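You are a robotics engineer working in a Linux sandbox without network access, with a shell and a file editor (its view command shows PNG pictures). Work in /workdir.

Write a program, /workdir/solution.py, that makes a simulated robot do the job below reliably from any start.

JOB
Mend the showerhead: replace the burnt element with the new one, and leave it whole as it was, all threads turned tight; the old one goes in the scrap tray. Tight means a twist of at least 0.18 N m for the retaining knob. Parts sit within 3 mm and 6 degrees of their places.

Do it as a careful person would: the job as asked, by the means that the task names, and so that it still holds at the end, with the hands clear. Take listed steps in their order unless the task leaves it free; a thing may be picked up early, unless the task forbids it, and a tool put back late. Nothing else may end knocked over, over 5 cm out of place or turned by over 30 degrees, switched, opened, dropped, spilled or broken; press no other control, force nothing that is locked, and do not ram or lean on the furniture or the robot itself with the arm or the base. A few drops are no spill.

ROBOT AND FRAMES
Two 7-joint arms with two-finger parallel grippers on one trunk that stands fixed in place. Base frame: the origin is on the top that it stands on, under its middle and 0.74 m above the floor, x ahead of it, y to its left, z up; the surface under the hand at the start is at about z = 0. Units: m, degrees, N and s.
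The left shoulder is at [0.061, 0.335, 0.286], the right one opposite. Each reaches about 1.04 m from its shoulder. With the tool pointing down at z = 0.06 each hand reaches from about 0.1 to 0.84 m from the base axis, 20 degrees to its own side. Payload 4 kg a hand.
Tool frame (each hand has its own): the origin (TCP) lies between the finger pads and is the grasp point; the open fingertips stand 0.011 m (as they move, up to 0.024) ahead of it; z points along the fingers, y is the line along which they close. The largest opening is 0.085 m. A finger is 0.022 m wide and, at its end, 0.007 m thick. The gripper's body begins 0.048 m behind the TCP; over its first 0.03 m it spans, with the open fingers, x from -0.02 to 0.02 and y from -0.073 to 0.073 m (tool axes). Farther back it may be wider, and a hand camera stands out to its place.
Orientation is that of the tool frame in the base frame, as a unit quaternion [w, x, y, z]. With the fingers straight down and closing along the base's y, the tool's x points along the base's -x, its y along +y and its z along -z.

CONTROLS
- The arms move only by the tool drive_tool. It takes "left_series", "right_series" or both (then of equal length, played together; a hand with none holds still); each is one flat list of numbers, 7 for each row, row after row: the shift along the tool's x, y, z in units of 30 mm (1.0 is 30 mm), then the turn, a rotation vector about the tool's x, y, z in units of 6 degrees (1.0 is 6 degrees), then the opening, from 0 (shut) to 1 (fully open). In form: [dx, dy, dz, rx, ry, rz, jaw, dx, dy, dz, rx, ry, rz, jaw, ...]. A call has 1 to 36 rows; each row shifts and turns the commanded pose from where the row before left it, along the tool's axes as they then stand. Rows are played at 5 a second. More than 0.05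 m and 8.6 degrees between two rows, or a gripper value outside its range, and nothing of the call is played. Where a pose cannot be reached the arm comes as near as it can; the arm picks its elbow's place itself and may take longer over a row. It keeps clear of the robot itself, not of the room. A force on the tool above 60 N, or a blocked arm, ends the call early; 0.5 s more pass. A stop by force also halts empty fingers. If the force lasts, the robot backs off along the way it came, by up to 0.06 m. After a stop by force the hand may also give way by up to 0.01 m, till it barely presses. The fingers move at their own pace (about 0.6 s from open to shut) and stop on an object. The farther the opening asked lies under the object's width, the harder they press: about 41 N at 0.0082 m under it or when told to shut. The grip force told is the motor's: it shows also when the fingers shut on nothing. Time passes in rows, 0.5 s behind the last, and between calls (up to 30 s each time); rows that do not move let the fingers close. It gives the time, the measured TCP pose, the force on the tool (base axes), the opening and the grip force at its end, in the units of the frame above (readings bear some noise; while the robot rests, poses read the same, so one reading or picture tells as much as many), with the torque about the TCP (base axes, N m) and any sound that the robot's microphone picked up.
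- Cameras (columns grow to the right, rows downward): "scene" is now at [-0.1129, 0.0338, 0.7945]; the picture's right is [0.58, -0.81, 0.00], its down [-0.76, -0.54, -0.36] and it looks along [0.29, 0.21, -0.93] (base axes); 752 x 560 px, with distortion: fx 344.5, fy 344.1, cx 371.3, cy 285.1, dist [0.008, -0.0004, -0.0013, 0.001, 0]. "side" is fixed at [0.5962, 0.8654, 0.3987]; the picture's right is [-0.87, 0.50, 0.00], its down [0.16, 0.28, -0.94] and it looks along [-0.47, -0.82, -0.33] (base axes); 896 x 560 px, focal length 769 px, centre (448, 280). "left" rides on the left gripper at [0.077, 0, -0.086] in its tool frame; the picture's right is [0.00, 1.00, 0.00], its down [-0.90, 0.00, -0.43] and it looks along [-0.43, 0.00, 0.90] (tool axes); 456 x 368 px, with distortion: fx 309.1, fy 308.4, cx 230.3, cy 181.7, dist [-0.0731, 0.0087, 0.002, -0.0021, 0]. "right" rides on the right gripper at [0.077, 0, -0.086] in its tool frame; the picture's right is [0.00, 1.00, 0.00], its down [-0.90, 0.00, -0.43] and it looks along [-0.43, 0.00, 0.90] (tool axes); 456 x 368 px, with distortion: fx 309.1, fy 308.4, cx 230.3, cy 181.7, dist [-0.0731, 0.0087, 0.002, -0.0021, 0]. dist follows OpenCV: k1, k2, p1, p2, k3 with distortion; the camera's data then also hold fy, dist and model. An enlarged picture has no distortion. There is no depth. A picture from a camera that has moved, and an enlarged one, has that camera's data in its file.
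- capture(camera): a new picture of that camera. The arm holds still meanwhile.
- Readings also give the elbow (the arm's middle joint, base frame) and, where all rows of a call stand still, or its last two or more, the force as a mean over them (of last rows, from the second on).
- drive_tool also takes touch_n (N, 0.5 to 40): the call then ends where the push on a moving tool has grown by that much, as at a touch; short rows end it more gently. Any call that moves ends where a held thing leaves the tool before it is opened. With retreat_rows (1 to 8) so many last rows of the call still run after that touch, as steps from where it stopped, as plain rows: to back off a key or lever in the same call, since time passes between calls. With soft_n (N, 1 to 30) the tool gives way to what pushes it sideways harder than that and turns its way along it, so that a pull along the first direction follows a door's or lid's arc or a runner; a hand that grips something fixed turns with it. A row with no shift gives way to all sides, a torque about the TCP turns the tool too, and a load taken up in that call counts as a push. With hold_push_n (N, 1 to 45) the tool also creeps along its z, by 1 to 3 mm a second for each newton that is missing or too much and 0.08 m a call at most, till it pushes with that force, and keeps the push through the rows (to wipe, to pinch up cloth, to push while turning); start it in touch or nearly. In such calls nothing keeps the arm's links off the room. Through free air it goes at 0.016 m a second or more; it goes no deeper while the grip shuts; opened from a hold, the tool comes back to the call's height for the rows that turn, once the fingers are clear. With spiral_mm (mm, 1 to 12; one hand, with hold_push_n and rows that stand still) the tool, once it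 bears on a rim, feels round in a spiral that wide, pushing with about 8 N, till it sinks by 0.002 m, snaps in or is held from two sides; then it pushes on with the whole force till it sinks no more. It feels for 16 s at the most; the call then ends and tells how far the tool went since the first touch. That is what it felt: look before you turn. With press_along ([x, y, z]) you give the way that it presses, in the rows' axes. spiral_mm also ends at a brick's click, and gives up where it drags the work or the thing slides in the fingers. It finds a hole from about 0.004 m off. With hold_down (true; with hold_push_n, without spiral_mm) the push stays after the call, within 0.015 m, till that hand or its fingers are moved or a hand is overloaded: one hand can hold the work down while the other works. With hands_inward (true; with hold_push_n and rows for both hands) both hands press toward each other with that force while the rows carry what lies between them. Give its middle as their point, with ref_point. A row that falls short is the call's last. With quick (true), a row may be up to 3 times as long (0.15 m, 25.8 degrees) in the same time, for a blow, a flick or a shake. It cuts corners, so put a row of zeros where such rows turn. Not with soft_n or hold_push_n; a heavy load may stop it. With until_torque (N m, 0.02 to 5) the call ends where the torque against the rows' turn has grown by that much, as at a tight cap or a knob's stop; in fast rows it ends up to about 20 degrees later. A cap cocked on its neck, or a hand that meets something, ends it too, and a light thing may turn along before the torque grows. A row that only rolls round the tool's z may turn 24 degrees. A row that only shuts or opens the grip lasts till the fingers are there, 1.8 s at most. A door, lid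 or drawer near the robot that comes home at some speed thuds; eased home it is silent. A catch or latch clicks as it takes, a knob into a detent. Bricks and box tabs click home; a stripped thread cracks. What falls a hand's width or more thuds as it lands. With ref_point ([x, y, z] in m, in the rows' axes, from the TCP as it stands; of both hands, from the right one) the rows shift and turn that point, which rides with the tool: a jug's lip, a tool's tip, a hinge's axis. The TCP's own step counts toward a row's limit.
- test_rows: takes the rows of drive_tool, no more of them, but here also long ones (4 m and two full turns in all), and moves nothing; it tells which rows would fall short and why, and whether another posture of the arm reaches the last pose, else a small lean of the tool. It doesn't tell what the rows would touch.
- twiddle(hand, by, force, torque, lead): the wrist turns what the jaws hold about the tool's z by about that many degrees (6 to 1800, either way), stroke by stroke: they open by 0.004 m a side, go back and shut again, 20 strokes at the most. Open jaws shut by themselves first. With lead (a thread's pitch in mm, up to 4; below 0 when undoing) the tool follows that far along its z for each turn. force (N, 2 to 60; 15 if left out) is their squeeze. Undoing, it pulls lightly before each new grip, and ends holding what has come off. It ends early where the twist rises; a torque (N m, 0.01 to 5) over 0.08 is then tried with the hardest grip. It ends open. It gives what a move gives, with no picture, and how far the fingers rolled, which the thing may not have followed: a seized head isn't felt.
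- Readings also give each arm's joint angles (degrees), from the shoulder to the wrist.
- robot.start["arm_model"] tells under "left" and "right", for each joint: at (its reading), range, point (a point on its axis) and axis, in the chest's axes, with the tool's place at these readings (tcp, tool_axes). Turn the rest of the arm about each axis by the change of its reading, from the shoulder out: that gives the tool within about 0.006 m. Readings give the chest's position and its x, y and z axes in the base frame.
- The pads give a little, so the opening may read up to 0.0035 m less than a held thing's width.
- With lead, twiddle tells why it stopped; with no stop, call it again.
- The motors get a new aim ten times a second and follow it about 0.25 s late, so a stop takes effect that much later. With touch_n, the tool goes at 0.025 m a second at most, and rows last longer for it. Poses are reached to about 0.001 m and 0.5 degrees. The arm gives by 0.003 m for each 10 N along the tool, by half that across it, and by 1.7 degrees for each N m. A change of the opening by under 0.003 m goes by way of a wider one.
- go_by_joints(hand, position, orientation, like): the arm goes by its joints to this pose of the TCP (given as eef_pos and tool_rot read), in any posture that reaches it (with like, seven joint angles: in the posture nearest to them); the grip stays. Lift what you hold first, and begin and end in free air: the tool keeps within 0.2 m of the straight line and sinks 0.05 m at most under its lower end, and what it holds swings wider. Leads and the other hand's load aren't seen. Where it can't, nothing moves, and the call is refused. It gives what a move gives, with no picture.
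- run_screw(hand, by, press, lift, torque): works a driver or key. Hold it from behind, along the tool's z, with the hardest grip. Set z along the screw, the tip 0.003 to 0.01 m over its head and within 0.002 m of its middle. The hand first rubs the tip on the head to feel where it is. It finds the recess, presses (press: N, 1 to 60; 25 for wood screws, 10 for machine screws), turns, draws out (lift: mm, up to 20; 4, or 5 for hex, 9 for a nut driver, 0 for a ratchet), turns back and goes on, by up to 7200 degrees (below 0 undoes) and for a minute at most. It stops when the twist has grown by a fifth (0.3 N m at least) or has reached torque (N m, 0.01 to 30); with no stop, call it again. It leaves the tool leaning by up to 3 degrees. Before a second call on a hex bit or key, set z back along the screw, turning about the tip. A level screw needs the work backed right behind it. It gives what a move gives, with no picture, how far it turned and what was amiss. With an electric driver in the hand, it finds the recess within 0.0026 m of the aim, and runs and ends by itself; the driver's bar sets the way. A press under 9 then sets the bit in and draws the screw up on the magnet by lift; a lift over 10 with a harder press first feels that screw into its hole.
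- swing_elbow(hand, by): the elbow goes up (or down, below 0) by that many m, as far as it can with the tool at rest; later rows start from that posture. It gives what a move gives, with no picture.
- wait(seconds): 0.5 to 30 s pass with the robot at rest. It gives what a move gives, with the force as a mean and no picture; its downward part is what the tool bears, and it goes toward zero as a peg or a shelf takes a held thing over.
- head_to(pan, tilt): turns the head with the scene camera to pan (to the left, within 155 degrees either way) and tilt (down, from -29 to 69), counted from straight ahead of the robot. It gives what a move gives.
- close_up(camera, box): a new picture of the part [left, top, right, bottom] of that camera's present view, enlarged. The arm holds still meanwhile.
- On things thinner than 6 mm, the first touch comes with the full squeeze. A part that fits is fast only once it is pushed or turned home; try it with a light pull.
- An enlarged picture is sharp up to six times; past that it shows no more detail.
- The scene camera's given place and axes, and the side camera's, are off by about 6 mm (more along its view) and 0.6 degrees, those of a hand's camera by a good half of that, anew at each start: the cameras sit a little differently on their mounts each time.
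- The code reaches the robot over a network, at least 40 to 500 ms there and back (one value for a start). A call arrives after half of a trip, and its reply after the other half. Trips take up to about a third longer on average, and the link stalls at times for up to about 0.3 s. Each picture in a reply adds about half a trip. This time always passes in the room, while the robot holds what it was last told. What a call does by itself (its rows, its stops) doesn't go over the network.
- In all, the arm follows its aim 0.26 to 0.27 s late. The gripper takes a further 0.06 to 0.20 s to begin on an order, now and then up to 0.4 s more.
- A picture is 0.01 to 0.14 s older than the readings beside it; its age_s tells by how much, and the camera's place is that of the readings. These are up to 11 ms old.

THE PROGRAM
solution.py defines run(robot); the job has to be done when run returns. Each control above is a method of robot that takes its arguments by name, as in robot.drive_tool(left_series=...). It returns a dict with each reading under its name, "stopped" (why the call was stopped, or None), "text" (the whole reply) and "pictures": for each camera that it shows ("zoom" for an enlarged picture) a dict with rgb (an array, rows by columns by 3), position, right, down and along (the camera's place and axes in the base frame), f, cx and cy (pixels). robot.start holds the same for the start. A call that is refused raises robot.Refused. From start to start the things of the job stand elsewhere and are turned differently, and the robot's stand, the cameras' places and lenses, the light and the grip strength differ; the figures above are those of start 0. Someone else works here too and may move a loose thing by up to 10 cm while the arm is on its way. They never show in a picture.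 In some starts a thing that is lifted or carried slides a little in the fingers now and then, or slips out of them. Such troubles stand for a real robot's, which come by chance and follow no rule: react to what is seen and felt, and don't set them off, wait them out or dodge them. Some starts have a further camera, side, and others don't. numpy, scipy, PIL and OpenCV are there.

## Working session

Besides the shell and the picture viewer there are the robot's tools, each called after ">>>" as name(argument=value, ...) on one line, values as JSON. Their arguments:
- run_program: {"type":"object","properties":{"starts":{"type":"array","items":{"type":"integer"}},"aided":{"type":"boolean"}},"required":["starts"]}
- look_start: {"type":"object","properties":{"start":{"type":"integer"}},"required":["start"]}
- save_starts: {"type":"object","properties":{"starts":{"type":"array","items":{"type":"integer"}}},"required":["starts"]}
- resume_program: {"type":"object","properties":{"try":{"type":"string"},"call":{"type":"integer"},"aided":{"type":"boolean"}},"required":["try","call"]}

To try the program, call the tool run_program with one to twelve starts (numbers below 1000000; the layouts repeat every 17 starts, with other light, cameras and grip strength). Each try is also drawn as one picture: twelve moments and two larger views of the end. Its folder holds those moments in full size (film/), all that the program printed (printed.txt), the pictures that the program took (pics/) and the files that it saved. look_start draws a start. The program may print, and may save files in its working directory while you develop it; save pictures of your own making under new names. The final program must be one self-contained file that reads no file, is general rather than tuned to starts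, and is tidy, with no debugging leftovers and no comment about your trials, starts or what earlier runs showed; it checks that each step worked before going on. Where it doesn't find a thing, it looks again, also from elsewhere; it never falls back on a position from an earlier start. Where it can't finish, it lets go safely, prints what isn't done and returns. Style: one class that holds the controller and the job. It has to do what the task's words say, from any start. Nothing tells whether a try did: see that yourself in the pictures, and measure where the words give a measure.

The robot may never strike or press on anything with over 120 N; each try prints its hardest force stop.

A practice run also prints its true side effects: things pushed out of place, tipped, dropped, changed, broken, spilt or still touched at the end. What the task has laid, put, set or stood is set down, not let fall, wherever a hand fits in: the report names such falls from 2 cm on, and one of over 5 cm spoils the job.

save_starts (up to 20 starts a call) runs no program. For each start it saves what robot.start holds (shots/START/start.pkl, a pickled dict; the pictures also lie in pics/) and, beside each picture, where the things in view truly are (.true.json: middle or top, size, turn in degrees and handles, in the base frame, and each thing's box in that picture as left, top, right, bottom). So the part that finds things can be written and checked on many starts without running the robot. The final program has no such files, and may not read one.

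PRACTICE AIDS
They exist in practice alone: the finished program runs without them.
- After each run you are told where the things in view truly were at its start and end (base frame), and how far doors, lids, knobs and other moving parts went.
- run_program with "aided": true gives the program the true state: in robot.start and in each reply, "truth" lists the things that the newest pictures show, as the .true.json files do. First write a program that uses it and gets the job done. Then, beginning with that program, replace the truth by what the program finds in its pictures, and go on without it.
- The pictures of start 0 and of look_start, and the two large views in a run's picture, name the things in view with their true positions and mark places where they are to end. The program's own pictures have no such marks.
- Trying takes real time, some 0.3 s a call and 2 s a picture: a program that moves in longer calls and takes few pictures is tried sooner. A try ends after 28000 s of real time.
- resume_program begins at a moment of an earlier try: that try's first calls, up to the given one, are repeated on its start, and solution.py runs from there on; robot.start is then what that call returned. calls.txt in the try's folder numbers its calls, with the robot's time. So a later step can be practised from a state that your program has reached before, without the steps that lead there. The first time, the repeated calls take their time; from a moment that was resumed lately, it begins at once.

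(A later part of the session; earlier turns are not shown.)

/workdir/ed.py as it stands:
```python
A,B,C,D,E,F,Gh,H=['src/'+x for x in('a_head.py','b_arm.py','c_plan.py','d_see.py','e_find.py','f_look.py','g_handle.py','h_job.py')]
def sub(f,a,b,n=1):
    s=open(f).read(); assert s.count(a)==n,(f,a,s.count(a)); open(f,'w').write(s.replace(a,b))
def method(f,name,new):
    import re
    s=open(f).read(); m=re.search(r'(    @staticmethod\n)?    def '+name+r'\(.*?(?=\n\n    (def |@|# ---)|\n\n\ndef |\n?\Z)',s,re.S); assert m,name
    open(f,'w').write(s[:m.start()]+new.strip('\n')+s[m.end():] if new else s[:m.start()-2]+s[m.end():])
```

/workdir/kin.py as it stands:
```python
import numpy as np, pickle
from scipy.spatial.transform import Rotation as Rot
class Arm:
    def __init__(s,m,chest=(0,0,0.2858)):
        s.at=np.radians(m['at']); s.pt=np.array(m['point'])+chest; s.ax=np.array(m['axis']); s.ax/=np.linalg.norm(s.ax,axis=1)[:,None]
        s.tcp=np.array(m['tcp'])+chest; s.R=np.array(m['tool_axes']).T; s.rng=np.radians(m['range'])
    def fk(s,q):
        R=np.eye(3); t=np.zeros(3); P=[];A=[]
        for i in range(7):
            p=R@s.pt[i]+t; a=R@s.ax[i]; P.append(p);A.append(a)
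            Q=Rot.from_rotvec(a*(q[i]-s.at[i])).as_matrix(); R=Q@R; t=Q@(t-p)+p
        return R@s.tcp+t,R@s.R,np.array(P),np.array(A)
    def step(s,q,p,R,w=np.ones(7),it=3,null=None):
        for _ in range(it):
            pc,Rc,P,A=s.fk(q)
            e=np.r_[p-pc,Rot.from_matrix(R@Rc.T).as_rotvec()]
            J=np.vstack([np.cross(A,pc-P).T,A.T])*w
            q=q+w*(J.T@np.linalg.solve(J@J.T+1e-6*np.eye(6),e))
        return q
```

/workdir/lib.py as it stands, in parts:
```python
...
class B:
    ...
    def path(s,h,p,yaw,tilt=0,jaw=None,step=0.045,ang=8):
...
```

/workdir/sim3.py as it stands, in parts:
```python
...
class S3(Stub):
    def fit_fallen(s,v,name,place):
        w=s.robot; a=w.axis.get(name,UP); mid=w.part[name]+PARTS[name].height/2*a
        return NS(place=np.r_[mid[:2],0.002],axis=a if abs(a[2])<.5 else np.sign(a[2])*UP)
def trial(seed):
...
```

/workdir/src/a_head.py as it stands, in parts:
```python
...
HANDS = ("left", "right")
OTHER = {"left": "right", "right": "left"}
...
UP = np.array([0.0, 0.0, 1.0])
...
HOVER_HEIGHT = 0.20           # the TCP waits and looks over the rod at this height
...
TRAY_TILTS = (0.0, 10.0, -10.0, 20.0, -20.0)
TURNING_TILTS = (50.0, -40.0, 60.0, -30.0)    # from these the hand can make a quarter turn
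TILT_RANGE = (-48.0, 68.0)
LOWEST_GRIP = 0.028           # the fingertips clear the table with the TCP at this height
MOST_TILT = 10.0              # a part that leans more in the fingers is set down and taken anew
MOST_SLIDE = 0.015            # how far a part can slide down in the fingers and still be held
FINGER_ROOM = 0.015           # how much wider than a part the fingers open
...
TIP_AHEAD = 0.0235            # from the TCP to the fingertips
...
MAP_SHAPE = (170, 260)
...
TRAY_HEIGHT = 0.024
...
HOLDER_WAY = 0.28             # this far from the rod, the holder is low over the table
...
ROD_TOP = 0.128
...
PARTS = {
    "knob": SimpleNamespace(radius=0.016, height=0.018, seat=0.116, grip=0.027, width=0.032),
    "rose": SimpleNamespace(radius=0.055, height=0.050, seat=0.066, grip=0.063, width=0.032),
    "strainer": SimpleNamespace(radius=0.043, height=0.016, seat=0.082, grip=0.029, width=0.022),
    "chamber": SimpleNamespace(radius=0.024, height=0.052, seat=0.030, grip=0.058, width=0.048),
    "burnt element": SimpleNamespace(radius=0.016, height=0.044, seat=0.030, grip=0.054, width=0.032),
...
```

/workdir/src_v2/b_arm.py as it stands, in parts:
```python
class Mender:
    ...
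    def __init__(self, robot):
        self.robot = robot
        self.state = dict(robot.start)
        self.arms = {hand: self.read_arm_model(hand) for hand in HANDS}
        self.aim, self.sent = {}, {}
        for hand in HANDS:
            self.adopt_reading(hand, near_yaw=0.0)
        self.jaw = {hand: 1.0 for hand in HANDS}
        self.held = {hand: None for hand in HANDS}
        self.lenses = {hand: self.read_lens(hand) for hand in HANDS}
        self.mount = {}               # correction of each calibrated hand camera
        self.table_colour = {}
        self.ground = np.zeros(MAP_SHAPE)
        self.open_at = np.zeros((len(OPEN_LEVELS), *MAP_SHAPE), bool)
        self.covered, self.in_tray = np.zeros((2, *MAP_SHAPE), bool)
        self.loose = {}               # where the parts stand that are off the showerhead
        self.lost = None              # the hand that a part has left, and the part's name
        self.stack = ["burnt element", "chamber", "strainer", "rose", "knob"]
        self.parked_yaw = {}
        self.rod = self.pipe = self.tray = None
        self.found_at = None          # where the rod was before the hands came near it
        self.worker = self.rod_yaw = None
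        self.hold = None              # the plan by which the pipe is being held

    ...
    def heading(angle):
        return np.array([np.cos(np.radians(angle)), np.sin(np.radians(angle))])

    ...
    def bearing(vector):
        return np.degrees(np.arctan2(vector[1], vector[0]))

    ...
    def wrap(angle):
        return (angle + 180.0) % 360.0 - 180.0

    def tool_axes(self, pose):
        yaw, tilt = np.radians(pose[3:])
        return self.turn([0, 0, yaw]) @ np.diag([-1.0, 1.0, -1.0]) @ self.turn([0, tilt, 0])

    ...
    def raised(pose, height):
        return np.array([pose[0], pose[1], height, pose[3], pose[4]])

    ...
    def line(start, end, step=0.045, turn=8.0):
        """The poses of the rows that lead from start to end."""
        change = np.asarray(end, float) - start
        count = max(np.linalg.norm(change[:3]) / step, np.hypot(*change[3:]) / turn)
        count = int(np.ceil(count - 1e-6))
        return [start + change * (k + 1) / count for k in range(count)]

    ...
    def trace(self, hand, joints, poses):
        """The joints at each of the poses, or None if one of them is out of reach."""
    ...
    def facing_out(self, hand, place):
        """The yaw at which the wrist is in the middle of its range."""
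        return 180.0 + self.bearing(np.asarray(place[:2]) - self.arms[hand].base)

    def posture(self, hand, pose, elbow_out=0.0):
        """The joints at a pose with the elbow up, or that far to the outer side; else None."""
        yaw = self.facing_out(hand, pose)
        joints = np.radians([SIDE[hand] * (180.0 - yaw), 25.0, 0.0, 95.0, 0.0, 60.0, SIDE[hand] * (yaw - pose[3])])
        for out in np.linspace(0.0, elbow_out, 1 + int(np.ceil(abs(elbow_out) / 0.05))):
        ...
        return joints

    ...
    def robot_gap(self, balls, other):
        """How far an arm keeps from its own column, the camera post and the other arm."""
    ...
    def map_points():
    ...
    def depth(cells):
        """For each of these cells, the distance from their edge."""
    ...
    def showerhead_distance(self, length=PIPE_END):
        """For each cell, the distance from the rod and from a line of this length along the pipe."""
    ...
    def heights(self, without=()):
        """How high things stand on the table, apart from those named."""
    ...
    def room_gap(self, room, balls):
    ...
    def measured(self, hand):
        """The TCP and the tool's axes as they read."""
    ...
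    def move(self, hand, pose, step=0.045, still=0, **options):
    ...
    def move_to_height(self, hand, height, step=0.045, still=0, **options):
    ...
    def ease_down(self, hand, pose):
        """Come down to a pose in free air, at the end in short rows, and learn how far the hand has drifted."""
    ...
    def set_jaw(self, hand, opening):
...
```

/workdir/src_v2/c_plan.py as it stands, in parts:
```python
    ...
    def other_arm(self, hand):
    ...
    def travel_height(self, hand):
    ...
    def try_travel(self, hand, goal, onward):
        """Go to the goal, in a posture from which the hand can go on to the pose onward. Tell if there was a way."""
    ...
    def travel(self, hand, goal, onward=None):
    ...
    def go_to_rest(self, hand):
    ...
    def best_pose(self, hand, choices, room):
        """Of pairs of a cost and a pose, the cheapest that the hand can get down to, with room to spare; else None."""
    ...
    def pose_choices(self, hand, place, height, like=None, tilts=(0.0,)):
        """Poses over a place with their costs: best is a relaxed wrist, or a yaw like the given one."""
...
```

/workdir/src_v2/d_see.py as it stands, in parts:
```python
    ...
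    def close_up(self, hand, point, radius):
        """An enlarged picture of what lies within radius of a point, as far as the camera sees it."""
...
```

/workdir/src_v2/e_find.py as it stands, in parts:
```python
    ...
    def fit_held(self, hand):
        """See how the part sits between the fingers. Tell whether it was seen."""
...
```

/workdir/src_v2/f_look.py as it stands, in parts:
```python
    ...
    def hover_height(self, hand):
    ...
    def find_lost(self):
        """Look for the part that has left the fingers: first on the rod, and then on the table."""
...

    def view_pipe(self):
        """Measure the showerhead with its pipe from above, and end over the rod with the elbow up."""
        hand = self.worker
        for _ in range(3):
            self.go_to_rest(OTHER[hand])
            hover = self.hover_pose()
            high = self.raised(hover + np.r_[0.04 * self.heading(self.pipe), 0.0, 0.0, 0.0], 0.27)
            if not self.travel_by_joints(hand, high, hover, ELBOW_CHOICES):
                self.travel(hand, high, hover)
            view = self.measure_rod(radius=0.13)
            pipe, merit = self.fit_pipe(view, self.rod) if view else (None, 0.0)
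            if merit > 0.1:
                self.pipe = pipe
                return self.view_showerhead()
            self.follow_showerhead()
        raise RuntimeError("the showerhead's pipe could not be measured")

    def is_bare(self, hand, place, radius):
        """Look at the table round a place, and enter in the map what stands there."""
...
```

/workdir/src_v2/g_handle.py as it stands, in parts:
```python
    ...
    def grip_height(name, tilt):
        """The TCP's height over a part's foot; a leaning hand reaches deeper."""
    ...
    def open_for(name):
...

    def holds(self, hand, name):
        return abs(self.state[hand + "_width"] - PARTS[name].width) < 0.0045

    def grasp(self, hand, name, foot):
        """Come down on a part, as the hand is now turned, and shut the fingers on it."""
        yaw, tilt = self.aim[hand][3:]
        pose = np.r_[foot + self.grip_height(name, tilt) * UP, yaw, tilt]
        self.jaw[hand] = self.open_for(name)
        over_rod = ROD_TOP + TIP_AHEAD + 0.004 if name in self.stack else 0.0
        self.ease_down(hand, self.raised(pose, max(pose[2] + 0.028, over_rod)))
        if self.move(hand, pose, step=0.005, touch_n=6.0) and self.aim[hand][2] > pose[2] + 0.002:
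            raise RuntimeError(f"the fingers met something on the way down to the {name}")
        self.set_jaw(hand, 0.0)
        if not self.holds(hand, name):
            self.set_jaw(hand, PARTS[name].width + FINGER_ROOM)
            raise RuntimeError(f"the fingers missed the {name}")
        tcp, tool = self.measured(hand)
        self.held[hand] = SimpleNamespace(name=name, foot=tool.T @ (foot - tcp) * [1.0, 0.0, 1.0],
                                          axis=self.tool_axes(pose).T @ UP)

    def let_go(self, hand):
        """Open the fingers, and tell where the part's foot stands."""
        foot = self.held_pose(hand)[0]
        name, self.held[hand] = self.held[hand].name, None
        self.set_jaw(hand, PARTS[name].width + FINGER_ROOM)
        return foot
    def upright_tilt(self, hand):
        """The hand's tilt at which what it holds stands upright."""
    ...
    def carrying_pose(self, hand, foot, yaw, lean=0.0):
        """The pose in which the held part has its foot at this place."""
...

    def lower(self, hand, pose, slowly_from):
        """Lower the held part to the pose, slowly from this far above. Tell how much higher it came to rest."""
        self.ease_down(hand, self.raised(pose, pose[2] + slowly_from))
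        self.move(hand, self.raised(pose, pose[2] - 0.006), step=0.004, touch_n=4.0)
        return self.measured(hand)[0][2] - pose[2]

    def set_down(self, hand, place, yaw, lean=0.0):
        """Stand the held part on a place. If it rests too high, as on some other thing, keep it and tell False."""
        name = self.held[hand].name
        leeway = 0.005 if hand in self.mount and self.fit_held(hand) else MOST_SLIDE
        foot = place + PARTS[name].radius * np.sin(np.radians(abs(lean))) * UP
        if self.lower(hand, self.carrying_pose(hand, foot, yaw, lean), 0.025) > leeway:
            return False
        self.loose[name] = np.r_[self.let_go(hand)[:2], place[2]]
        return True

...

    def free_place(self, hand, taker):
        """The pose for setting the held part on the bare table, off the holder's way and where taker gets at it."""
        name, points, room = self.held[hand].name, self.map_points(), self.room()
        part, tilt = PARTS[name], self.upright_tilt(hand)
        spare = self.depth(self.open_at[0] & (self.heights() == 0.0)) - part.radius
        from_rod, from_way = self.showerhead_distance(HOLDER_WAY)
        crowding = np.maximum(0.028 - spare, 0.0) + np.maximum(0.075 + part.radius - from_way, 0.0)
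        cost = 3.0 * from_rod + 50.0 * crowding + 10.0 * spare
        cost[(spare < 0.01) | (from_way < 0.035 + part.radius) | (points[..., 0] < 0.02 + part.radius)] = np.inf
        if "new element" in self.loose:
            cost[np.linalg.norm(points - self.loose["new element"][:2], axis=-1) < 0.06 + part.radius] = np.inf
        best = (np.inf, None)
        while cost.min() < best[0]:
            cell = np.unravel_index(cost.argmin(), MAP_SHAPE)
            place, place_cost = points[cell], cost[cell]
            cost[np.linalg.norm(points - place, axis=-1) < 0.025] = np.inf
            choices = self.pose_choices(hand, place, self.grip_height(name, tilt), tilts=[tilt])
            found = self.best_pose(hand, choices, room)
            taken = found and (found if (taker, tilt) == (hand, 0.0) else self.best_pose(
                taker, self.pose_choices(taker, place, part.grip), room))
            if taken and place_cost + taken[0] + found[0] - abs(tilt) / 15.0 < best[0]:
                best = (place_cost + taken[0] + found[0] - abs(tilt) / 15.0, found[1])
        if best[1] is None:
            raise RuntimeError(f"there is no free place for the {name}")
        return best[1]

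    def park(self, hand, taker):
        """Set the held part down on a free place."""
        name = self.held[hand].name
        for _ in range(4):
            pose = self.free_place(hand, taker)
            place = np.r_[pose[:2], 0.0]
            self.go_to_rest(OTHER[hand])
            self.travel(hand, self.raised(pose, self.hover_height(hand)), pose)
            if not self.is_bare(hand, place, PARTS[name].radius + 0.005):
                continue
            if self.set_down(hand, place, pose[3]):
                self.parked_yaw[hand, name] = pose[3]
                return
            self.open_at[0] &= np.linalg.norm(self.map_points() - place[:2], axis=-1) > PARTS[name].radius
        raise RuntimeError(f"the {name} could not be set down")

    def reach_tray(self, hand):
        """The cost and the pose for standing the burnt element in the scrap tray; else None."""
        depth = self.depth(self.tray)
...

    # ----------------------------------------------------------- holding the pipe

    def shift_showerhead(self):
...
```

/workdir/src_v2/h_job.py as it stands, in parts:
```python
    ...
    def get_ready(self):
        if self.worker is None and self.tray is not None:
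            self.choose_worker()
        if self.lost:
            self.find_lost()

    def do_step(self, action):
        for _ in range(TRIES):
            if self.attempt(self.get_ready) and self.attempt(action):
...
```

```bash
cd /workdir && cat mock.py; ls runs | tail -15; ls runs/030_start130; cat runs/030_start130/printed.txt; tail -30 runs/030_start130/calls.txt | cut -c1-200
```

```text
# dev: kinematic stand-in for the robot (no pictures, no contact)
import numpy as np,pickle
from kin import Arm
from scipy.spatial.transform import Rotation as Rot
class Refused(Exception): pass
class Mock:
    Refused=Refused
    def __init__(s,n):
        s.start=pickle.load(open(f'/workdir/shots/{n}/start.pkl','rb')); st=s.start; s.t=0; s.calls=0; s.rng=np.random.default_rng(n)
        s.arm={h:Arm(st['arm_model'][h],st['chest position']) for h in('left','right')}
        s.q={h:np.radians(st[h+'_joint angles']) for h in s.arm}; s.cmd={h:s.arm[h].fk(s.q[h])[:2] for h in s.arm}; s.w={h:.085 for h in s.arm}
        s.cam={h:(s.cmd[h][1].T@(np.array(st['pictures'][h]['position'])-s.cmd[h][0]),s.cmd[h][1].T@np.c_[st['pictures'][h]['right'],st['pictures'][h]['down'],st['pictures'][h]['along']]) for h in s.arm}
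        s.F={h:np.zeros(3) for h in s.arm}; s.T={h:np.zeros(3) for h in s.arm}
    def reply(s,stopped=None,text=''):
        s.calls+=1; r=dict(stopped=stopped,text=text,time=s.t,pictures={})
        for h in s.arm:
            p,R=s.arm[h].fk(s.q[h])[:2]; q=Rot.from_matrix(R).as_quat()
            r.update({h+'_eef_pos':p.round(4).tolist(),h+'_tool_rot':[q[3],*q[:3]],h+'_width':s.w[h],h+'_joint angles':np.degrees(s.q[h]).tolist(),h+'_force':s.F[h].tolist(),h+'_ft_torque':s.T[h].tolist(),h+'_gripper_force':0})
        return r
    def row(s,h,row,kw): s.w[h]=row[6]*.085
    def drive_tool(s,left_series=None,right_series=None,**kw):
        for h,ser in(('left',left_series),('right',right_series)):
            if ser is None: continue
            rows=np.array(ser).reshape(-1,7); assert 1<=len(rows)<=36,len(rows)
            for r in rows:
                d,a=np.linalg.norm(r[:3])*.03,np.linalg.norm(r[3:6])*6
                assert d<=.05 and 0<=r[6]<=1,r
                assert a<=8.6 or (a<=24 and d<6e-5 and np.hypot(r[3],r[4])<1e-3),r
            s.t+=.6
            for k,r in enumerate(rows):
                p,R=s.cmd[h]; s.cmd[h]=(p+R@r[:3]*.03,R@Rot.from_rotvec(np.radians(r[3:6]*6)).as_matrix())
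                s.t+=max(.2,np.linalg.norm(r[:3])*.03/.025 if 'touch_n' in kw else 0)
                stop=s.row(h,r,kw)
                q=s.arm[h].step(s.q[h],*s.cmd[h])
                if s.too_near(h,q): s.cmd[h]=(p,R); return s.reply(text='out of reach')
                s.q[h]=q
                lo,hi=s.arm[h].rng.T; assert np.all((s.q[h]>lo)&(s.q[h]<hi)),(h,np.degrees(s.q[h]))
                if stop: return s.reply(stop)
        return s.reply()
    def too_near(s,h,q):
        m=s.m; o='left' if h=='right' else 'right'; b=m.balls(h,q)[17:-1].copy(); b[4:6,3]+=.014; b[7,3]+=.010
        return m.gap(b,m.balls(o,s.q[o])[:5])<0
    def test_rows(s,**kw):
        (k,ser),=kw.items(); h=k[:-7]; rows=np.array(ser).reshape(-1,7); assert 1<=len(rows)<=36; (p,R),q=s.cmd[h],s.q[h]
        for r in rows:
            p,R=p+R@r[:3]*.03,R@Rot.from_rotvec(np.radians(r[3:6]*6)).as_matrix(); q=s.arm[h].step(q,p,R)
            if s.too_near(h,q): print('(oracle no)',end=' '); return s.reply(text='would fall short')
        return s.reply(text='every row is in reach')
    def go_by_joints(s,hand,position,orientation,like):
        R=Rot.from_quat([*orientation[1:],orientation[0]]).as_matrix(); q=s.arm[hand].step(np.radians(like),np.array(position),R)
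        assert abs(q-np.radians(like)).max()<.02
        s.t+=.6+np.degrees(abs(q-s.q[hand]).max())/20; s.q[hand]=q; s.cmd[hand]=(np.array(position),Rot.from_rotvec(np.radians(s.rng.normal(0,.15,3))).as_matrix()@R); return s.reply()
    def pic(s,h):
        p,R=s.cmd[h]; d=dict(s.start['pictures'][h]); A=R@s.cam[h][1]; d.update(position=p+R@s.cam[h][0],right=A[:,0],down=A[:,1],along=A[:,2]); s.t+=.15; return d
    def capture(s,camera): r=s.reply(); r['pictures']={camera:s.pic(camera)}; return r
    def close_up(s,camera,box):
        assert 0<=box[0]<box[2]<=456 and 0<=box[1]<box[3]<=368,box
        r=s.reply(); d=s.pic(camera); k=456/(box[2]-box[0]); d.update(f=d['f']*k,cx=(d['cx']-box[0])*k,cy=(d['cy']-box[1])*k); r['pictures']={'zoom':d}; return r
029_start121
029_start123
029_start125
030_start126
030_start127
030_start128
030_start129
030_start130
030_start131
030_start132
030_start133
030_start134
030_start135
030_start136
030_start137
calls.txt
film.png
printed.txt
solution.py
Trouble: the right arm was stopped: stopped in row 1 (right hand): the held thing left the tool; the commanded pose is now the measured one.
Trouble: the new element could not be found.
Trouble: the new element could not be found.
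Trouble: the new element could not be found.
Trouble: the new element could not be found.
Not done: put on the new element; put on the chamber; put on the strainer; put on the rose; screw the knob tight.
475 831.4 s capture
476 832.3 s test_rows
477 834.1 s drive_tool
478 834.5 s capture
479 835.4 s test_rows
480 839.1 s drive_tool
481 839.4 s capture
482 840.4 s test_rows
483 843.0 s drive_tool
484 843.3 s capture
485 844.3 s test_rows
486 847.6 s drive_tool
487 847.9 s capture
488 853.7 s go_by_joints
489 854.8 s drive_tool
490 855.2 s capture
491 856.0 s test_rows
492 857.9 s drive_tool
493 858.2 s capture
494 859.1 s test_rows
495 862.7 s drive_tool
496 863.0 s capture
497 863.9 s test_rows
498 866.6 s drive_tool
499 867.0 s capture
500 867.9 s test_rows
501 871.2 s drive_tool
502 871.6 s capture
503 877.5 s go_by_joints
504 878.5 s drive_tool
```

View /workdir/runs/030_start130/film.png

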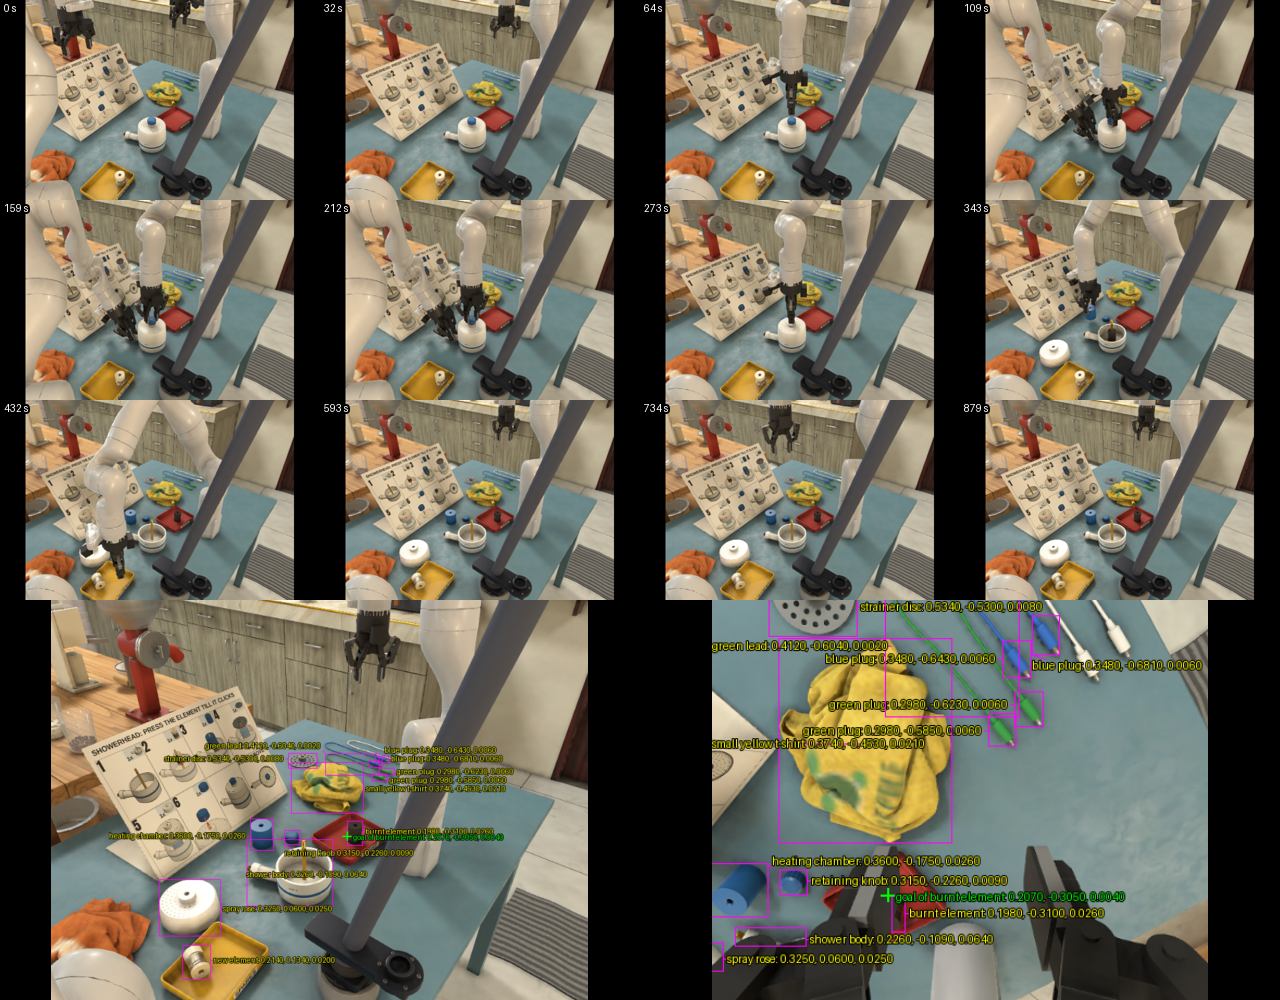

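```bash
cd /workdir && grep -n "" runs/030_start130/calls.txt | sed -n 255,330p | cut -d: -f2 | tr '\n' ';'; ls pics shots/3 shots/3/pics v | head -80; df -h . | tail -1; nproc
```

```text
255 520.7 s drive_tool;256 521.1 s capture;257 522.1 s test_rows;258 524.0 s drive_tool;259 524.4 s capture;260 525.3 s test_rows;261 529.0 s drive_tool;262 529.3 s capture;263 530.3 s test_rows;264 533.1 s drive_tool;265 533.4 s capture;266 534.5 s test_rows;267 537.8 s drive_tool;268 538.3 s capture;269 544.0 s go_by_joints;270 545.2 s drive_tool;271 545.6 s test_rows;272 548.9 s drive_tool;273 549.2 s close_up;274 550.0 s close_up;275 550.5 s test_rows;276 553.2 s drive_tool;277 553.5 s close_up;278 554.2 s close_up;279 554.8 s test_rows;280 559.0 s drive_tool;281 559.4 s close_up;282 560.2 s close_up;283 560.8 s capture;284 562.0 s test_rows;285 563.7 s drive_tool;286 564.0 s capture;287 565.2 s test_rows;288 566.6 s drive_tool;289 567.0 s capture;290 567.9 s test_rows;291 569.8 s drive_tool;292 570.3 s capture;293 576.4 s go_by_joints;294 577.5 s drive_tool;295 577.8 s capture;296 578.8 s test_rows;297 581.1 s drive_tool;298 581.5 s capture;299 582.6 s test_rows;300 584.9 s drive_tool;301 585.2 s capture;302 586.6 s test_rows;303 588.2 s drive_tool;304 588.6 s capture;305 592.4 s go_by_joints;306 593.4 s drive_tool;307 593.8 s capture;308 594.8 s test_rows;309 597.0 s drive_tool;310 597.4 s capture;311 598.3 s test_rows;312 600.8 s drive_tool;313 601.1 s capture;314 602.0 s test_rows;315 603.7 s drive_tool;316 604.1 s capture;317 608.1 s go_by_joints;318 609.1 s drive_tool;319 609.4 s capture;320 610.3 s test_rows;321 612.2 s drive_tool;322 612.6 s capture;323 613.5 s test_rows;324 617.1 s drive_tool;325 617.6 s capture;326 618.4 s test_rows;327 621.1 s drive_tool;328 621.4 s capture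;329 622.6 s test_rows;330 625.8 s drive_tool;pics:

shots/3:
pics
start.pkl

shots/3/pics:
000_left.json
000_left.png
000_left.true.json
000_right.json
000_right.png
000_right.true.json
000_scene.json
000_scene.png
000_scene.true.json
000_side.json
000_side.png
000_side.true.json

v:
a.png
b.png
m0.png
m1.png
map0.pkl
map1.pkl
map100.pkl
map101.pkl
map102.pkl
map103.pkl
map104.pkl
map105.pkl
map106.pkl
map107.pkl
map108.pkl
map109.pkl
map110.pkl
map111.pkl
map112.pkl
map113.pkl
map114.pkl
map115.pkl
map116.pkl
map117.pkl
map118.pkl
map119.pkl
map12.pkl
map120.pkl
map121.pkl
map123.pkl
map125.pkl
map13.pkl
map14.pkl
map16.pkl
map17.pkl
map18.pkl
map19.pkl
map2.pkl
map20.pkl
map21.pkl
map22.pkl
map23.pkl
map24.pkl
map25.pkl
map26.pkl
map27.pkl
map28.pkl
map29.pkl
map30.pkl
map31.pkl
map32.pkl
map33.pkl
map34.pkl
map35.pkl
map36.pkl
map37.pkl
map38.pkl
map39.pkl
map4.pkl
/dev/vda        252G  1.8G   80G   3% /
2
```

```bash
cd /workdir && cat > /tmp/e1.py <<'EOF'
import sys; sys.path.insert(0,'/workdir')
from ed import *
sub(B,'''        self.lost = None ''','''        self.fallen = {}              # the axes of the parts that have to be seen upright again
        self.lost = None ''')
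sub(A,'''MOST_TILT = 10.0 ''','''LOOK_HEIGHT = 0.13            # of the TCP, for a close look at a fallen part
MOST_TILT = 10.0 ''')
method(Gh,'grasp','''
    def grasp(self, hand, name, foot):
        """Grasp an upright part, as the hand is now turned."""
        yaw, tilt = self.aim[hand][3:]
        self.grasp_at(hand, name, np.r_[foot + self.grip_height(name, tilt) * UP, yaw, tilt], foot, UP, 0.002)

    def grasp_at(self, hand, name, pose, foot, axis, leeway):
        """Come down to within leeway of a pose, and shut the fingers on a part that has this foot and axis."""
        self.jaw[hand] = self.open_for(name)
        top = foot[2] + PARTS[name].height / 2.0 * axis[2] + self.half_height(name, axis)
        top = max(top, ROD_TOP) if name in self.stack else top
        self.ease_down(hand, self.raised(pose, max(pose[2] + 0.028, top + TIP_AHEAD + 0.004)))
        if self.move(hand, pose, step=0.005, touch_n=6.0) and self.aim[hand][2] > pose[2] + leeway:
            raise RuntimeError(f"the fingers met something on the way down to the {name}")
        self.set_jaw(hand, 0.0)
        if not self.holds(hand, name):
            self.set_jaw(hand, PARTS[name].width + FINGER_ROOM)
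            raise RuntimeError(f"the fingers missed the {name}")
        tcp, tool = self.measured(hand)
        self.held[hand] = SimpleNamespace(name=name, foot=tool.T @ (foot - tcp) * [1.0, 0.0, 1.0],
                                          axis=self.tool_axes(pose).T @ axis)
''')
sub(Gh,'''    def holds(self, hand, name):''','''    @staticmethod
    def half_height(name, axis):
        """How high a part's middle is over its lowest point."""
        return PARTS[name].height / 2.0 * abs(axis[2]) + PARTS[name].radius * np.hypot(*axis[:2])

    def resting_foot(self, name, place, axis):
        """Where the foot of a part is that rests with its middle over this place."""
        return place + self.half_height(name, axis) * UP - PARTS[name].height / 2.0 * axis

    def leaning_axis(self, yaw, lean):
        return -self.tool_axes([0.0, 0.0, 0.0, yaw, lean])[:, 2]

    def holds(self, hand, name):''')
sub(Gh,'''    def lower(self, hand, pose, slowly_from):''','''    def resting_pose(self, hand, place, yaw, lean):
        """The pose in which the held part, leaning this much, rests on a place."""
        foot = self.resting_foot(self.held[hand].name, place, self.leaning_axis(yaw, lean))
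        return self.carrying_pose(hand, foot, yaw, lean)

    def lower(self, hand, pose, slowly_from):''')
method(Gh,'set_down','''
    def set_down(self, hand, place, yaw, lean):
        """Set the held part on a place. If it rests too high, as on some other thing, keep it and tell False."""
        name = self.held[hand].name
        leeway = 0.005 if hand in self.mount and self.fit_held(hand) else MOST_SLIDE
        if self.lower(hand, self.resting_pose(hand, place, yaw, lean), 0.025) > leeway:
            return False
        axis = self.leaning_axis(yaw, lean)
        self.loose[name] = np.r_[(self.let_go(hand) + PARTS[name].height / 2.0 * axis)[:2], place[2]]
        if name in self.fallen or abs(lean) > 45.0:
            self.fallen[name] = axis
        return True
''')
method(Gh,'free_place','''
    def free_place(self, hand, taker, lean):
        """The place and yaw for setting the held part on the bare table, off the holder's way and in taker's reach."""
        name, points, room = self.held[hand].name, self.map_points(), self.room()
        part, tilt = PARTS[name], self.upright_tilt(hand) + lean
        spare = self.depth(self.open_at[0] & (self.heights() == 0.0)) - part.radius
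        from_rod, from_way = self.showerhead_distance(HOLDER_WAY)
        crowding = np.maximum(0.028 - spare, 0.0) + np.maximum(0.075 + part.radius - from_way, 0.0)
        cost = 3.0 * from_rod + 50.0 * crowding + 10.0 * spare
        cost[(spare < 0.01) | (from_way < 0.035 + part.radius) | (points[..., 0] < 0.02 + part.radius)] = np.inf
        if "new element" in self.loose:
            cost[np.linalg.norm(points - self.loose["new element"][:2], axis=-1) < 0.06 + part.radius] = np.inf
        best = (np.inf, None, None)
        while cost.min() < best[0]:
            cell = np.unravel_index(cost.argmin(), MAP_SHAPE)
            place, place_cost = np.r_[points[cell], 0.0], cost[cell]
            cost[np.linalg.norm(points - place[:2], axis=-1) < 0.025] = np.inf
            choices = [(effort, self.resting_pose(hand, place, pose[3], lean))
                       for effort, pose in self.pose_choices(hand, place, 0.0)]
            if lean:
                choices = [choice for choice in choices if self.best_pose(
                    taker, self.turning_choices(taker, name, place, self.leaning_axis(choice[1][3], lean)), room, 0)]
            found = self.best_pose(hand, choices, room)
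            taken = found and (found if lean or (taker, tilt) == (hand, 0.0) else self.best_pose(
                taker, self.pose_choices(taker, place, part.grip), room))
            if taken and place_cost + taken[0] + found[0] < best[0]:
                best = (place_cost + taken[0] + found[0], place, found[1][3])
        if best[1] is None:
            raise RuntimeError(f"there is no free place for the {name}")
        return best[1:]
''')
method(Gh,'park','''
    def park(self, hand, taker):
        """Set the held part down on a free place: upright if the hand can lean that far, else on its side or top."""
        name, tilt = self.held[hand].name, self.upright_tilt(hand)
        lean = next(lean for lean in (0.0, 90.0, -90.0, 180.0, -180.0) if TILT_RANGE[0] < tilt + lean < TILT_RANGE[1])
        for _ in range(4):
            place, yaw = self.free_place(hand, taker, lean)
            pose = self.resting_pose(hand, place, yaw, lean)
            self.go_to_rest(OTHER[hand])
            self.travel(hand, self.raised(pose, self.hover_height(hand)), pose)
            if not self.is_bare(hand, place, PARTS[name].radius + 0.005):
                continue
            if self.set_down(hand, place, yaw, lean):
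                self.parked_yaw[hand, name] = yaw
                return
            self.open_at[0] &= np.linalg.norm(self.map_points() - place[:2], axis=-1) > PARTS[name].radius
        raise RuntimeError(f"the {name} could not be set down")
''')
sub(Gh,'''    # ----------------------------------------------------------- holding the pipe
''','''    # --------------------------------------------------- standing up a fallen part

    def turning_choices(self, hand, name, place, axis, tilts=TURNING_TILTS):
        """Poses, with their costs, for grasping a fallen part across its axis, leaning toward its top."""
        middle = self.facing_out(hand, place)
        height = place[2] + max(LOWEST_GRIP, self.half_height(name, axis) + 0.008)
        half_width = PARTS[name].radius if abs(axis[2]) > 0.5 else PARTS[name].height / 2.0
        choices = []
        for _, pose in self.pose_choices(hand, place, height, middle + self.wrap(self.bearing(axis) - middle), tilts):
            toward_hand = np.clip(pose[4] / 30.0, -1.0, 1.0) * self.heading(pose[3])
            if abs(self.heading(pose[3] + 90.0) @ axis[:2]) < 0.1 and toward_hand @ axis[:2] > -0.1:
                pose[:2] += max(LOWEST_GRIP - half_width, 0.008) * toward_hand
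                choices.append((abs(pose[3] - middle) / 90.0 + 0.4 * tilts.index(pose[4]), pose))
        return choices

    def reach_fallen(self, name):
        """A hand and a pose for turning a fallen part or, if it lies hemmed in, for taking it to a free place."""
        place, axis = self.loose[name], self.fallen[name]
        for tilts, without, margin in ((TURNING_TILTS, [name], 0.0), (TRAY_TILTS, [name, "clutter"], TRAY_HEIGHT)):
            for hand in (self.worker, OTHER[self.worker]):
                choices = self.turning_choices(hand, name, place + margin * UP, axis, tilts)
                found = self.best_pose(hand, choices, self.room(without))
                if found:
                    return hand, self.raised(found[1], found[1][2] - margin)
        raise RuntimeError(f"neither hand can get at the fallen {name}")

    def stand_up(self, name):
        """Turn a fallen part, a quarter turn at a time, till it is seen to stand upright."""
        for _ in range(6):
            for hand in HANDS:
                if self.held[hand]:
                    self.park(hand, taker=hand)
            if not self.view_fallen(name, self.loose[name]):
                self.find_fallen(self.worker, name)
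            place, axis = self.loose[name], self.fallen[name]
            if axis[2] > 0.5:
                del self.fallen[name]
                return
            hand, pose = self.reach_fallen(name)
            self.go_to_rest(OTHER[hand])
            self.travel(hand, self.raised(pose, HOVER_HEIGHT), pose)
            self.grasp_at(hand, name, pose, self.resting_foot(name, place, axis), axis, TRAY_HEIGHT)
            del self.loose[name]
            self.move_to_height(hand, self.aim[hand][2] + 0.03, step=0.008)
        raise RuntimeError(f"the {name} could not be stood up")

    # ----------------------------------------------------------- holding the pipe
''')
sub(F,'''    def view_pipe(self):''','''    def view_fallen(self, name, place):
        """Look closely at a place where a part may lie in any way. Note how it lies, and tell whether it is there."""
        for hand, height in itertools.product((self.worker, OTHER[self.worker]), (LOOK_HEIGHT, HOVER_HEIGHT)):
            choices = self.pose_choices(hand, place, height, tilts=[-15.0])
            pose = self.best_pose(hand, choices, self.room([name]))
            if pose:
                self.go_to_rest(OTHER[hand])
                self.jaw[hand] = 1.0
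                self.travel(hand, pose[1])
                found = self.fit_fallen(self.close_up(hand, place + PARTS[name].radius * UP, 0.05), name, place)
                if found:
                    self.loose[name], self.fallen[name] = found.place, found.axis
                    return True
        return False

    def find_fallen(self, hand, name):
        raise RuntimeError(f"the {name} could not be found")

    def view_pipe(self):''')
sub(H,'''            self.find_lost()
''','''            self.find_lost()
        for name in list(self.fallen):
            self.stand_up(name)
''')
EOF
python /tmp/e1.py && grep -n "best_pose" src/*.py
```

```text
src/c_plan.py:84:    def best_pose(self, hand, choices, room):
src/c_plan.py:116:        found = self.best_pose(hand, self.pose_choices(hand, self.rod, lowest, like), self.room(["showerhead"]))
src/f_look.py:188:            pose = self.best_pose(hand, choices, self.room([name]))
src/g_handle.py:100:        return (self.best_pose(hand, choices, self.room([name]))
src/g_handle.py:101:                or self.best_pose(hand, [(cost + 2.0, pose) for cost, pose in choices], self.room([name, "clutter"])))
src/g_handle.py:169:                choices = [choice for choice in choices if self.best_pose(
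src/g_handle.py:171:            found = self.best_pose(hand, choices, room)
src/g_handle.py:172:            taken = found and (found if lean or (taker, tilt) == (hand, 0.0) else self.best_pose(
src/g_handle.py:205:        return self.best_pose(hand, choices, self.room(["burnt element"]))
src/g_handle.py:228:                found = self.best_pose(hand, choices, self.room(without))
```

```bash
cd /workdir && cat > /tmp/e2.py <<'EOF'
import sys; sys.path.insert(0,'/workdir')
from ed import *
sub(Gh,'''            if lean:
                choices = [choice for choice in choices if self.best_pose(
                    taker, self.turning_choices(taker, name, place, self.leaning_axis(choice[1][3], lean)), room, 0)]
            found = self.best_pose(hand, choices, room)
            taken = found and (found if lean or (taker, tilt) == (hand, 0.0) else self.best_pose(
                taker, self.pose_choices(taker, place, part.grip), room))
''','''            found = self.best_pose(hand, choices, room)
            taken = found and self.best_pose(
                taker, self.turning_choices(taker, name, place, self.leaning_axis(found[1][3], lean)) if lean
                else self.pose_choices(taker, place, part.grip), room)
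''')
sub(Gh,'''        part, tilt = PARTS[name], self.upright_tilt(hand) + lean
''','''        part = PARTS[name]
''')
EOF
python /tmp/e2.py && export OMP_NUM_THREADS=1 && (timeout 550 python sim3.py 0 1 2 3 4 5 6 7 > s1.txt 2>&1 & timeout 550 python sim3.py 8 9 10 11 12 13 14 15 > s2.txt 2>&1; wait); cat s1.txt s2.txt
```

```text
0 map 118 chamber [0.376 0.275] -180 -1.0 right OK [0, 1] 70 s cpu 6 0.0046 
1 map 110 chamber [0.301 0.075] -162 0.0 right OK [0, 1] 59 s cpu 4 0.0268 
2 map 118 new element [0.285 0.354] 68 0.0 right OK [0, 1] 122 s cpu 7 0.0046 
3 map 118 new element [0.33  0.384] 172 0.0 right OK [0, 1] 133 s cpu 6 0.0046 
4 map 116 knob [ 0.285 -0.139] -71 0.0 right OK [0, 1] 67 s cpu 5 0.0298 
5 map 115 knob [0.357 0.293] 147 0.0 right OK [0, 1] 113 s cpu 7 0.0231 
6 map 110 chamber [0.266 0.125] -5 0.0 right OK [0, 1] 63 s cpu 4 0.0268 
7 map 120 chamber [ 0.152 -0.021] -180 -1.0 right FAIL [0] 53 s cpu 15 0.0315 Trouble: the right hand has no free way to [0.25 0.05].
8 map 116 new element [0.012 0.239] -47 0.0 right FAIL [] 0 s cpu 0 0.0298 Trouble: the new element could not be found.
9 map 109 knob [ 0.312 -0.234] -102 0.0 right OK [0, 1] 66 s cpu 5 0.0376 
10 map 117 knob [ 0.268 -0.01 ] -180 -1.0 right OK [0, 1] 86 s cpu 9 0.0154 
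11 map 103 new element [0.129 0.258] -121 0.0 right FAIL [] 0 s cpu 0 0.0331 Trouble: the new element could not be found.
12 map 113 new element [0.186 0.16 ] -180 -1.0 right OK [-1, 0, 1] 119 s cpu 9 0.0181 
13 map 119 knob [0.274 0.244] -139 0.0 right OK [0, 1] 67 s cpu 6 -0.0003 
14 map 104 knob [ 0.317 -0.258] -129 0.0 right OK [0, 1] 72 s cpu 6 0.0035 
15 map 120 chamber [0.137 0.049] -180 -1.0 right FAIL [0] 52 s cpu 14 0.0335 Trouble: the right hand has no free way to [0.25 0.05].
```

```bash
cd /workdir && cat > /tmp/t.py <<'EOF'
import sys; sys.path.insert(0,'/workdir')
from sim3 import *
def rf(s,name):
    place,axis=s.loose[name],s.fallen[name]
    room=s.room([name])
    for hand in ('left','right'):
        ch=s.turning_choices(hand,name,place,axis)
        for c,pose in ch[:8]:
            axes=s.tool_axes(pose); HB=G['HAND_BALLS']
            balls=np.c_[pose[:3]+HB[:,:3]@axes.T,HB[:,3]]
            reach=np.linalg.norm(pose[:3]-0.3095*axes[:,2]-s.arms[hand].points[1])
            print(hand,round(c,2),pose,'room',round(s.room_gap(room,balls),3),'reach',round(reach,3),'low',round((balls[2:,2]-balls[2:,3]).min(),3),s.best_pose(hand,[(c,pose)],room) is not None,file=sys.stderr)
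    r=G['Mender'].reach_fallen(s,name); print('->',r,file=sys.stderr); return r
S3.reach_fallen=rf
for s in sys.argv[1:]: trial(int(s))
EOF
OMP_NUM_THREADS=1 python /tmp/t.py 1 4 7
```

```text
1 map 110 chamber [0.301 0.075] -162 0.0 right OK [0, 1] 59 s cpu 4 0.0268 
4 map 116 knob [ 0.285 -0.139] -71 0.0 right OK [0, 1] 67 s cpu 5 0.0298 
7 map 120 chamber [ 0.152 -0.021] -180 -1.0 right FAIL [0] 53 s cpu 14 0.0315 Trouble: the right hand has no free way to [0.25 0.05].left 1.68 [  0.2931   0.0726   0.034   17.8537 -40.    ] room -0.042 reach 0.327 low 0.027 False
left 2.48 [  0.2931   0.0726   0.034   17.8537 -30.    ] room -0.035 reach 0.322 low 0.033 False
left 0.72 [  0.2931   0.0726   0.034  197.8537  50.    ] room -0.044 reach 0.339 low 0.027 False
left 1.52 [  0.2931   0.0726   0.034  197.8537  60.    ] room -0.044 reach 0.358 low 0.024 False
right 0.46 [  0.2931   0.0726   0.034  197.8537  50.    ] room -0.044 reach 0.339 low 0.027 False
right 1.26 [  0.2931   0.0726   0.034  197.8537  60.    ] room -0.044 reach 0.34 low 0.024 False
right 1.94 [  0.2931   0.0726   0.034  377.8537 -40.    ] room -0.042 reach 0.35 low 0.027 False
right 2.74 [  0.2931   0.0726   0.034  377.8537 -30.    ] room -0.035 reach 0.371 low 0.033 False
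-> ('right', array([  0.3007,   0.0751,   0.034 , 197.8537,   0.    ]))
left 1.76 [  0.4626  -0.0272   0.034   16.63   -40.    ] room 0.005 reach 0.471 low 0.027 True
left 2.56 [  0.4626  -0.0272   0.034   16.63   -30.    ] room 0.021 reach 0.481 low 0.033 True
left 0.64 [  0.4626  -0.0272   0.034  196.63    50.    ] room 0.031 reach 0.468 low 0.027 True
left 1.44 [  0.4626  -0.0272   0.034  196.63    60.    ] room 0.019 reach 0.473 low 0.024 True
right 0.22 [  0.4626  -0.0272   0.034  196.63    50.    ] room 0.031 reach 0.303 low 0.027 True
right 1.02 [  0.4626  -0.0272   0.034  196.63    60.    ] room 0.019 reach 0.291 low 0.024 True
right 2.18 [  0.4626  -0.0272   0.034  376.63   -40.    ] room 0.005 reach 0.33 low 0.027 True
right 2.98 [  0.4626  -0.0272   0.034  376.63   -30.    ] room 0.021 reach 0.368 low 0.033 True
-> ('right', array([  0.4626,  -0.0272,   0.034 , 196.63  ,  50.    ]))
left 0.48 [  0.291   -0.1571   0.03   108.6844 -40.    ] room -0.027 reach 0.743 low 0.023 False
left 1.28 [  0.291   -0.1571   0.03   108.6844 -30.    ] room -0.025 reach 0.698 low 0.029 False
right 1.64 [  0.291   -0.1571   0.03   108.6844 -40.    ] room -0.027 reach 0.295 low 0.023 False
right 2.44 [  0.291   -0.1571   0.03   108.6844 -30.    ] room -0.025 reach 0.282 low 0.029 False
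right 0.76 [  0.291   -0.1571   0.03   288.6844  50.    ] room -0.022 reach 0.315 low 0.023 False
right 1.56 [  0.291   -0.1571   0.03   288.6844  60.    ] room -0.022 reach 0.341 low 0.02 False
-> ('right', array([  0.2849,  -0.1391,   0.03  , 288.6844,   0.    ]))
left 1.72 [  0.4274  -0.0068   0.03    20.5861 -40.    ] room -0.008 reach 0.451 low 0.023 False
left 2.52 [  0.4274  -0.0068   0.03    20.5861 -30.    ] room 0.009 reach 0.456 low 0.029 True
left 0.68 [  0.4274  -0.0068   0.03   200.5861  50.    ] room 0.01 reach 0.453 low 0.023 True
left 1.48 [  0.4274  -0.0068   0.03   200.5861  60.    ] room -0.002 reach 0.463 low 0.02 False
right 0.22 [  0.4274  -0.0068   0.03   200.5861  50.    ] room 0.01 reach 0.29 low 0.023 True
right 1.02 [  0.4274  -0.0068   0.03   200.5861  60.    ] room -0.002 reach 0.28 low 0.02 False
right 2.18 [  0.4274  -0.0068   0.03   380.5861 -40.    ] room -0.008 reach 0.316 low 0.023 False
right 2.98 [  0.4274  -0.0068   0.03   380.5861 -30.    ] room 0.009 reach 0.353 low 0.029 True
-> ('right', array([  0.4274,  -0.0068,   0.03  , 200.5861,  50.    ]))
left 1.83 [  0.1556  -0.0277   0.036  -60.      50.    ] room -0.037 reach 0.608 low 0.029 False
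left 2.23 [  0.1476  -0.0138   0.036  -60.     -40.    ] room 0.028 reach 0.177 low 0.029 False
left 2.63 [  0.1556  -0.0277   0.036  -60.      60.    ] room -0.037 reach 0.643 low 0.026 False
left 3.03 [  0.1476  -0.0138   0.036  -60.     -30.    ] room 0.028 reach 0.215 low 0.035 False
left 1.66 [  0.1573  -0.0264   0.036  -45.      50.    ] room -0.042 reach 0.592 low 0.029 False
left 2.06 [  0.146   -0.0151   0.036  -45.     -40.    ] room 0.027 reach 0.217 low 0.029 False
left 2.46 [  0.1573  -0.0264   0.036  -45.      60.    ] room -0.044 reach 0.627 low 0.026 False
left 2.86 [  0.146   -0.0151   0.036  -45.     -30.    ] room 0.027 reach 0.242 low 0.035 False
right 1.82 [ 0.1516 -0.0128  0.036  90.     50.    ] room 0.01 reach 0.561 low 0.029 False
right 2.22 [  0.1516  -0.0288   0.036   90.     -40.    ] room -0.026 reach 0.133 low 0.029 False
right 2.62 [ 0.1516 -0.0128  0.036  90.     60.    ] room -0.009 reach 0.597 low 0.026 False
right 3.02 [  0.1516  -0.0288   0.036   90.     -30.    ] room -0.026 reach 0.169 low 0.035 False
right 1.65 [  0.1496  -0.013    0.036  105.      50.    ] room 0.011 reach 0.546 low 0.029 False
right 2.05 [  0.1537  -0.0285   0.036  105.     -40.    ] room -0.026 reach 0.177 low 0.029 False
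right 2.45 [  0.1496  -0.013    0.036  105.      60.    ] room -0.002 reach 0.581 low 0.026 False
right 2.85 [  0.1537  -0.0285   0.036  105.     -30.    ] room -0.026 reach 0.199 low 0.035 False
-> ('right', array([  0.1537,  -0.013 ,   0.036 , 255.    , -40.    ]))
left 1.0 [  0.1377  -0.4719   0.0341  42.3363 -40.    ] room 0.086 reach 0.943 low 0.027 False
left 1.8 [  0.1377  -0.4719   0.0341  42.3363 -30.    ] room 0.086 reach 0.912 low 0.033 False
left 1.4 [  0.1377  -0.4719   0.0341 222.3363  50.    ] room 0.086 reach 0.973 low 0.027 False
left 2.2 [  0.1377  -0.4719   0.0341 222.3363  60.    ] room 0.086 reach 0.999 low 0.024 False
right 1.28 [  0.1377  -0.4719   0.0341  42.3363 -40.    ] room 0.086 reach 0.288 low 0.027 True
right 2.08 [  0.1377  -0.4719   0.0341  42.3363 -30.    ] room 0.086 reach 0.253 low 0.033 False
right 1.12 [  0.1377  -0.4719   0.0341 222.3363  50.    ] room 0.086 reach 0.325 low 0.027 True
right 1.92 [  0.1377  -0.4719   0.0341 222.3363  60.    ] room 0.086 reach 0.361 low 0.024 True
-> ('right', array([  0.1377,  -0.4719,   0.0341, 222.3363,  50.    ]))
```

```bash
cd /workdir && cat > /tmp/t.py <<'EOF'
import sys; sys.path.insert(0,'/workdir')
from sim3 import *
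M=G['Mender']
def tt(s,hand,goal,onward):
    r=M.try_travel(s,hand,goal,onward)
    if not r:
        print('notravel',hand,s.aim[hand],goal,onward,s.held[hand] and s.held[hand].name,file=sys.stderr)
        top=s.travel_height(hand)+.06; ag=s.raised(goal,max(goal[2],top))
        for e in G['ELBOW_CHOICES']:
            j=s.posture(hand,ag,e); P=None if j is None else s.trace(hand,j,[ag,*s.line(ag,goal),*s.line(goal,onward)])
            print('  ',e,j is not None,P is not None,P and [round(s.robot_gap(s.balls(hand,p),s.other_arm(hand)),3) for p in P],file=sys.stderr)
    return r
S3.try_travel=tt
for s in sys.argv[1:]: trial(int(s))
EOF
OMP_NUM_THREADS=1 python /tmp/t.py 7 2>&1 | head -12
```

```text
notravel right [  0.1377  -0.4719   0.0641 222.3363  50.    ] [  0.2472   0.0526   0.213  253.6984 -39.8463] [  0.2472   0.0526   0.0341 253.6984 -39.8463] chamber
   0.0 False False None
   0.1 False False None
   -0.1 False False None
   0.2 False False None
notravel right [  0.1377  -0.4719   0.213  222.3363  50.    ] [  0.2472   0.0526   0.213  253.6984 -39.8463] [  0.2472   0.0526   0.0341 253.6984 -39.8463] chamber
   0.0 False False None
   0.1 False False None
   -0.1 False False None
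   0.2 False False None
notravel right [  0.1377  -0.4719   0.213  222.3363  50.    ] [  0.2472   0.0526   0.213  253.6984 -39.8463] [  0.2472   0.0526   0.0341 253.6984 -39.8463] chamber
   0.0 False False None
```

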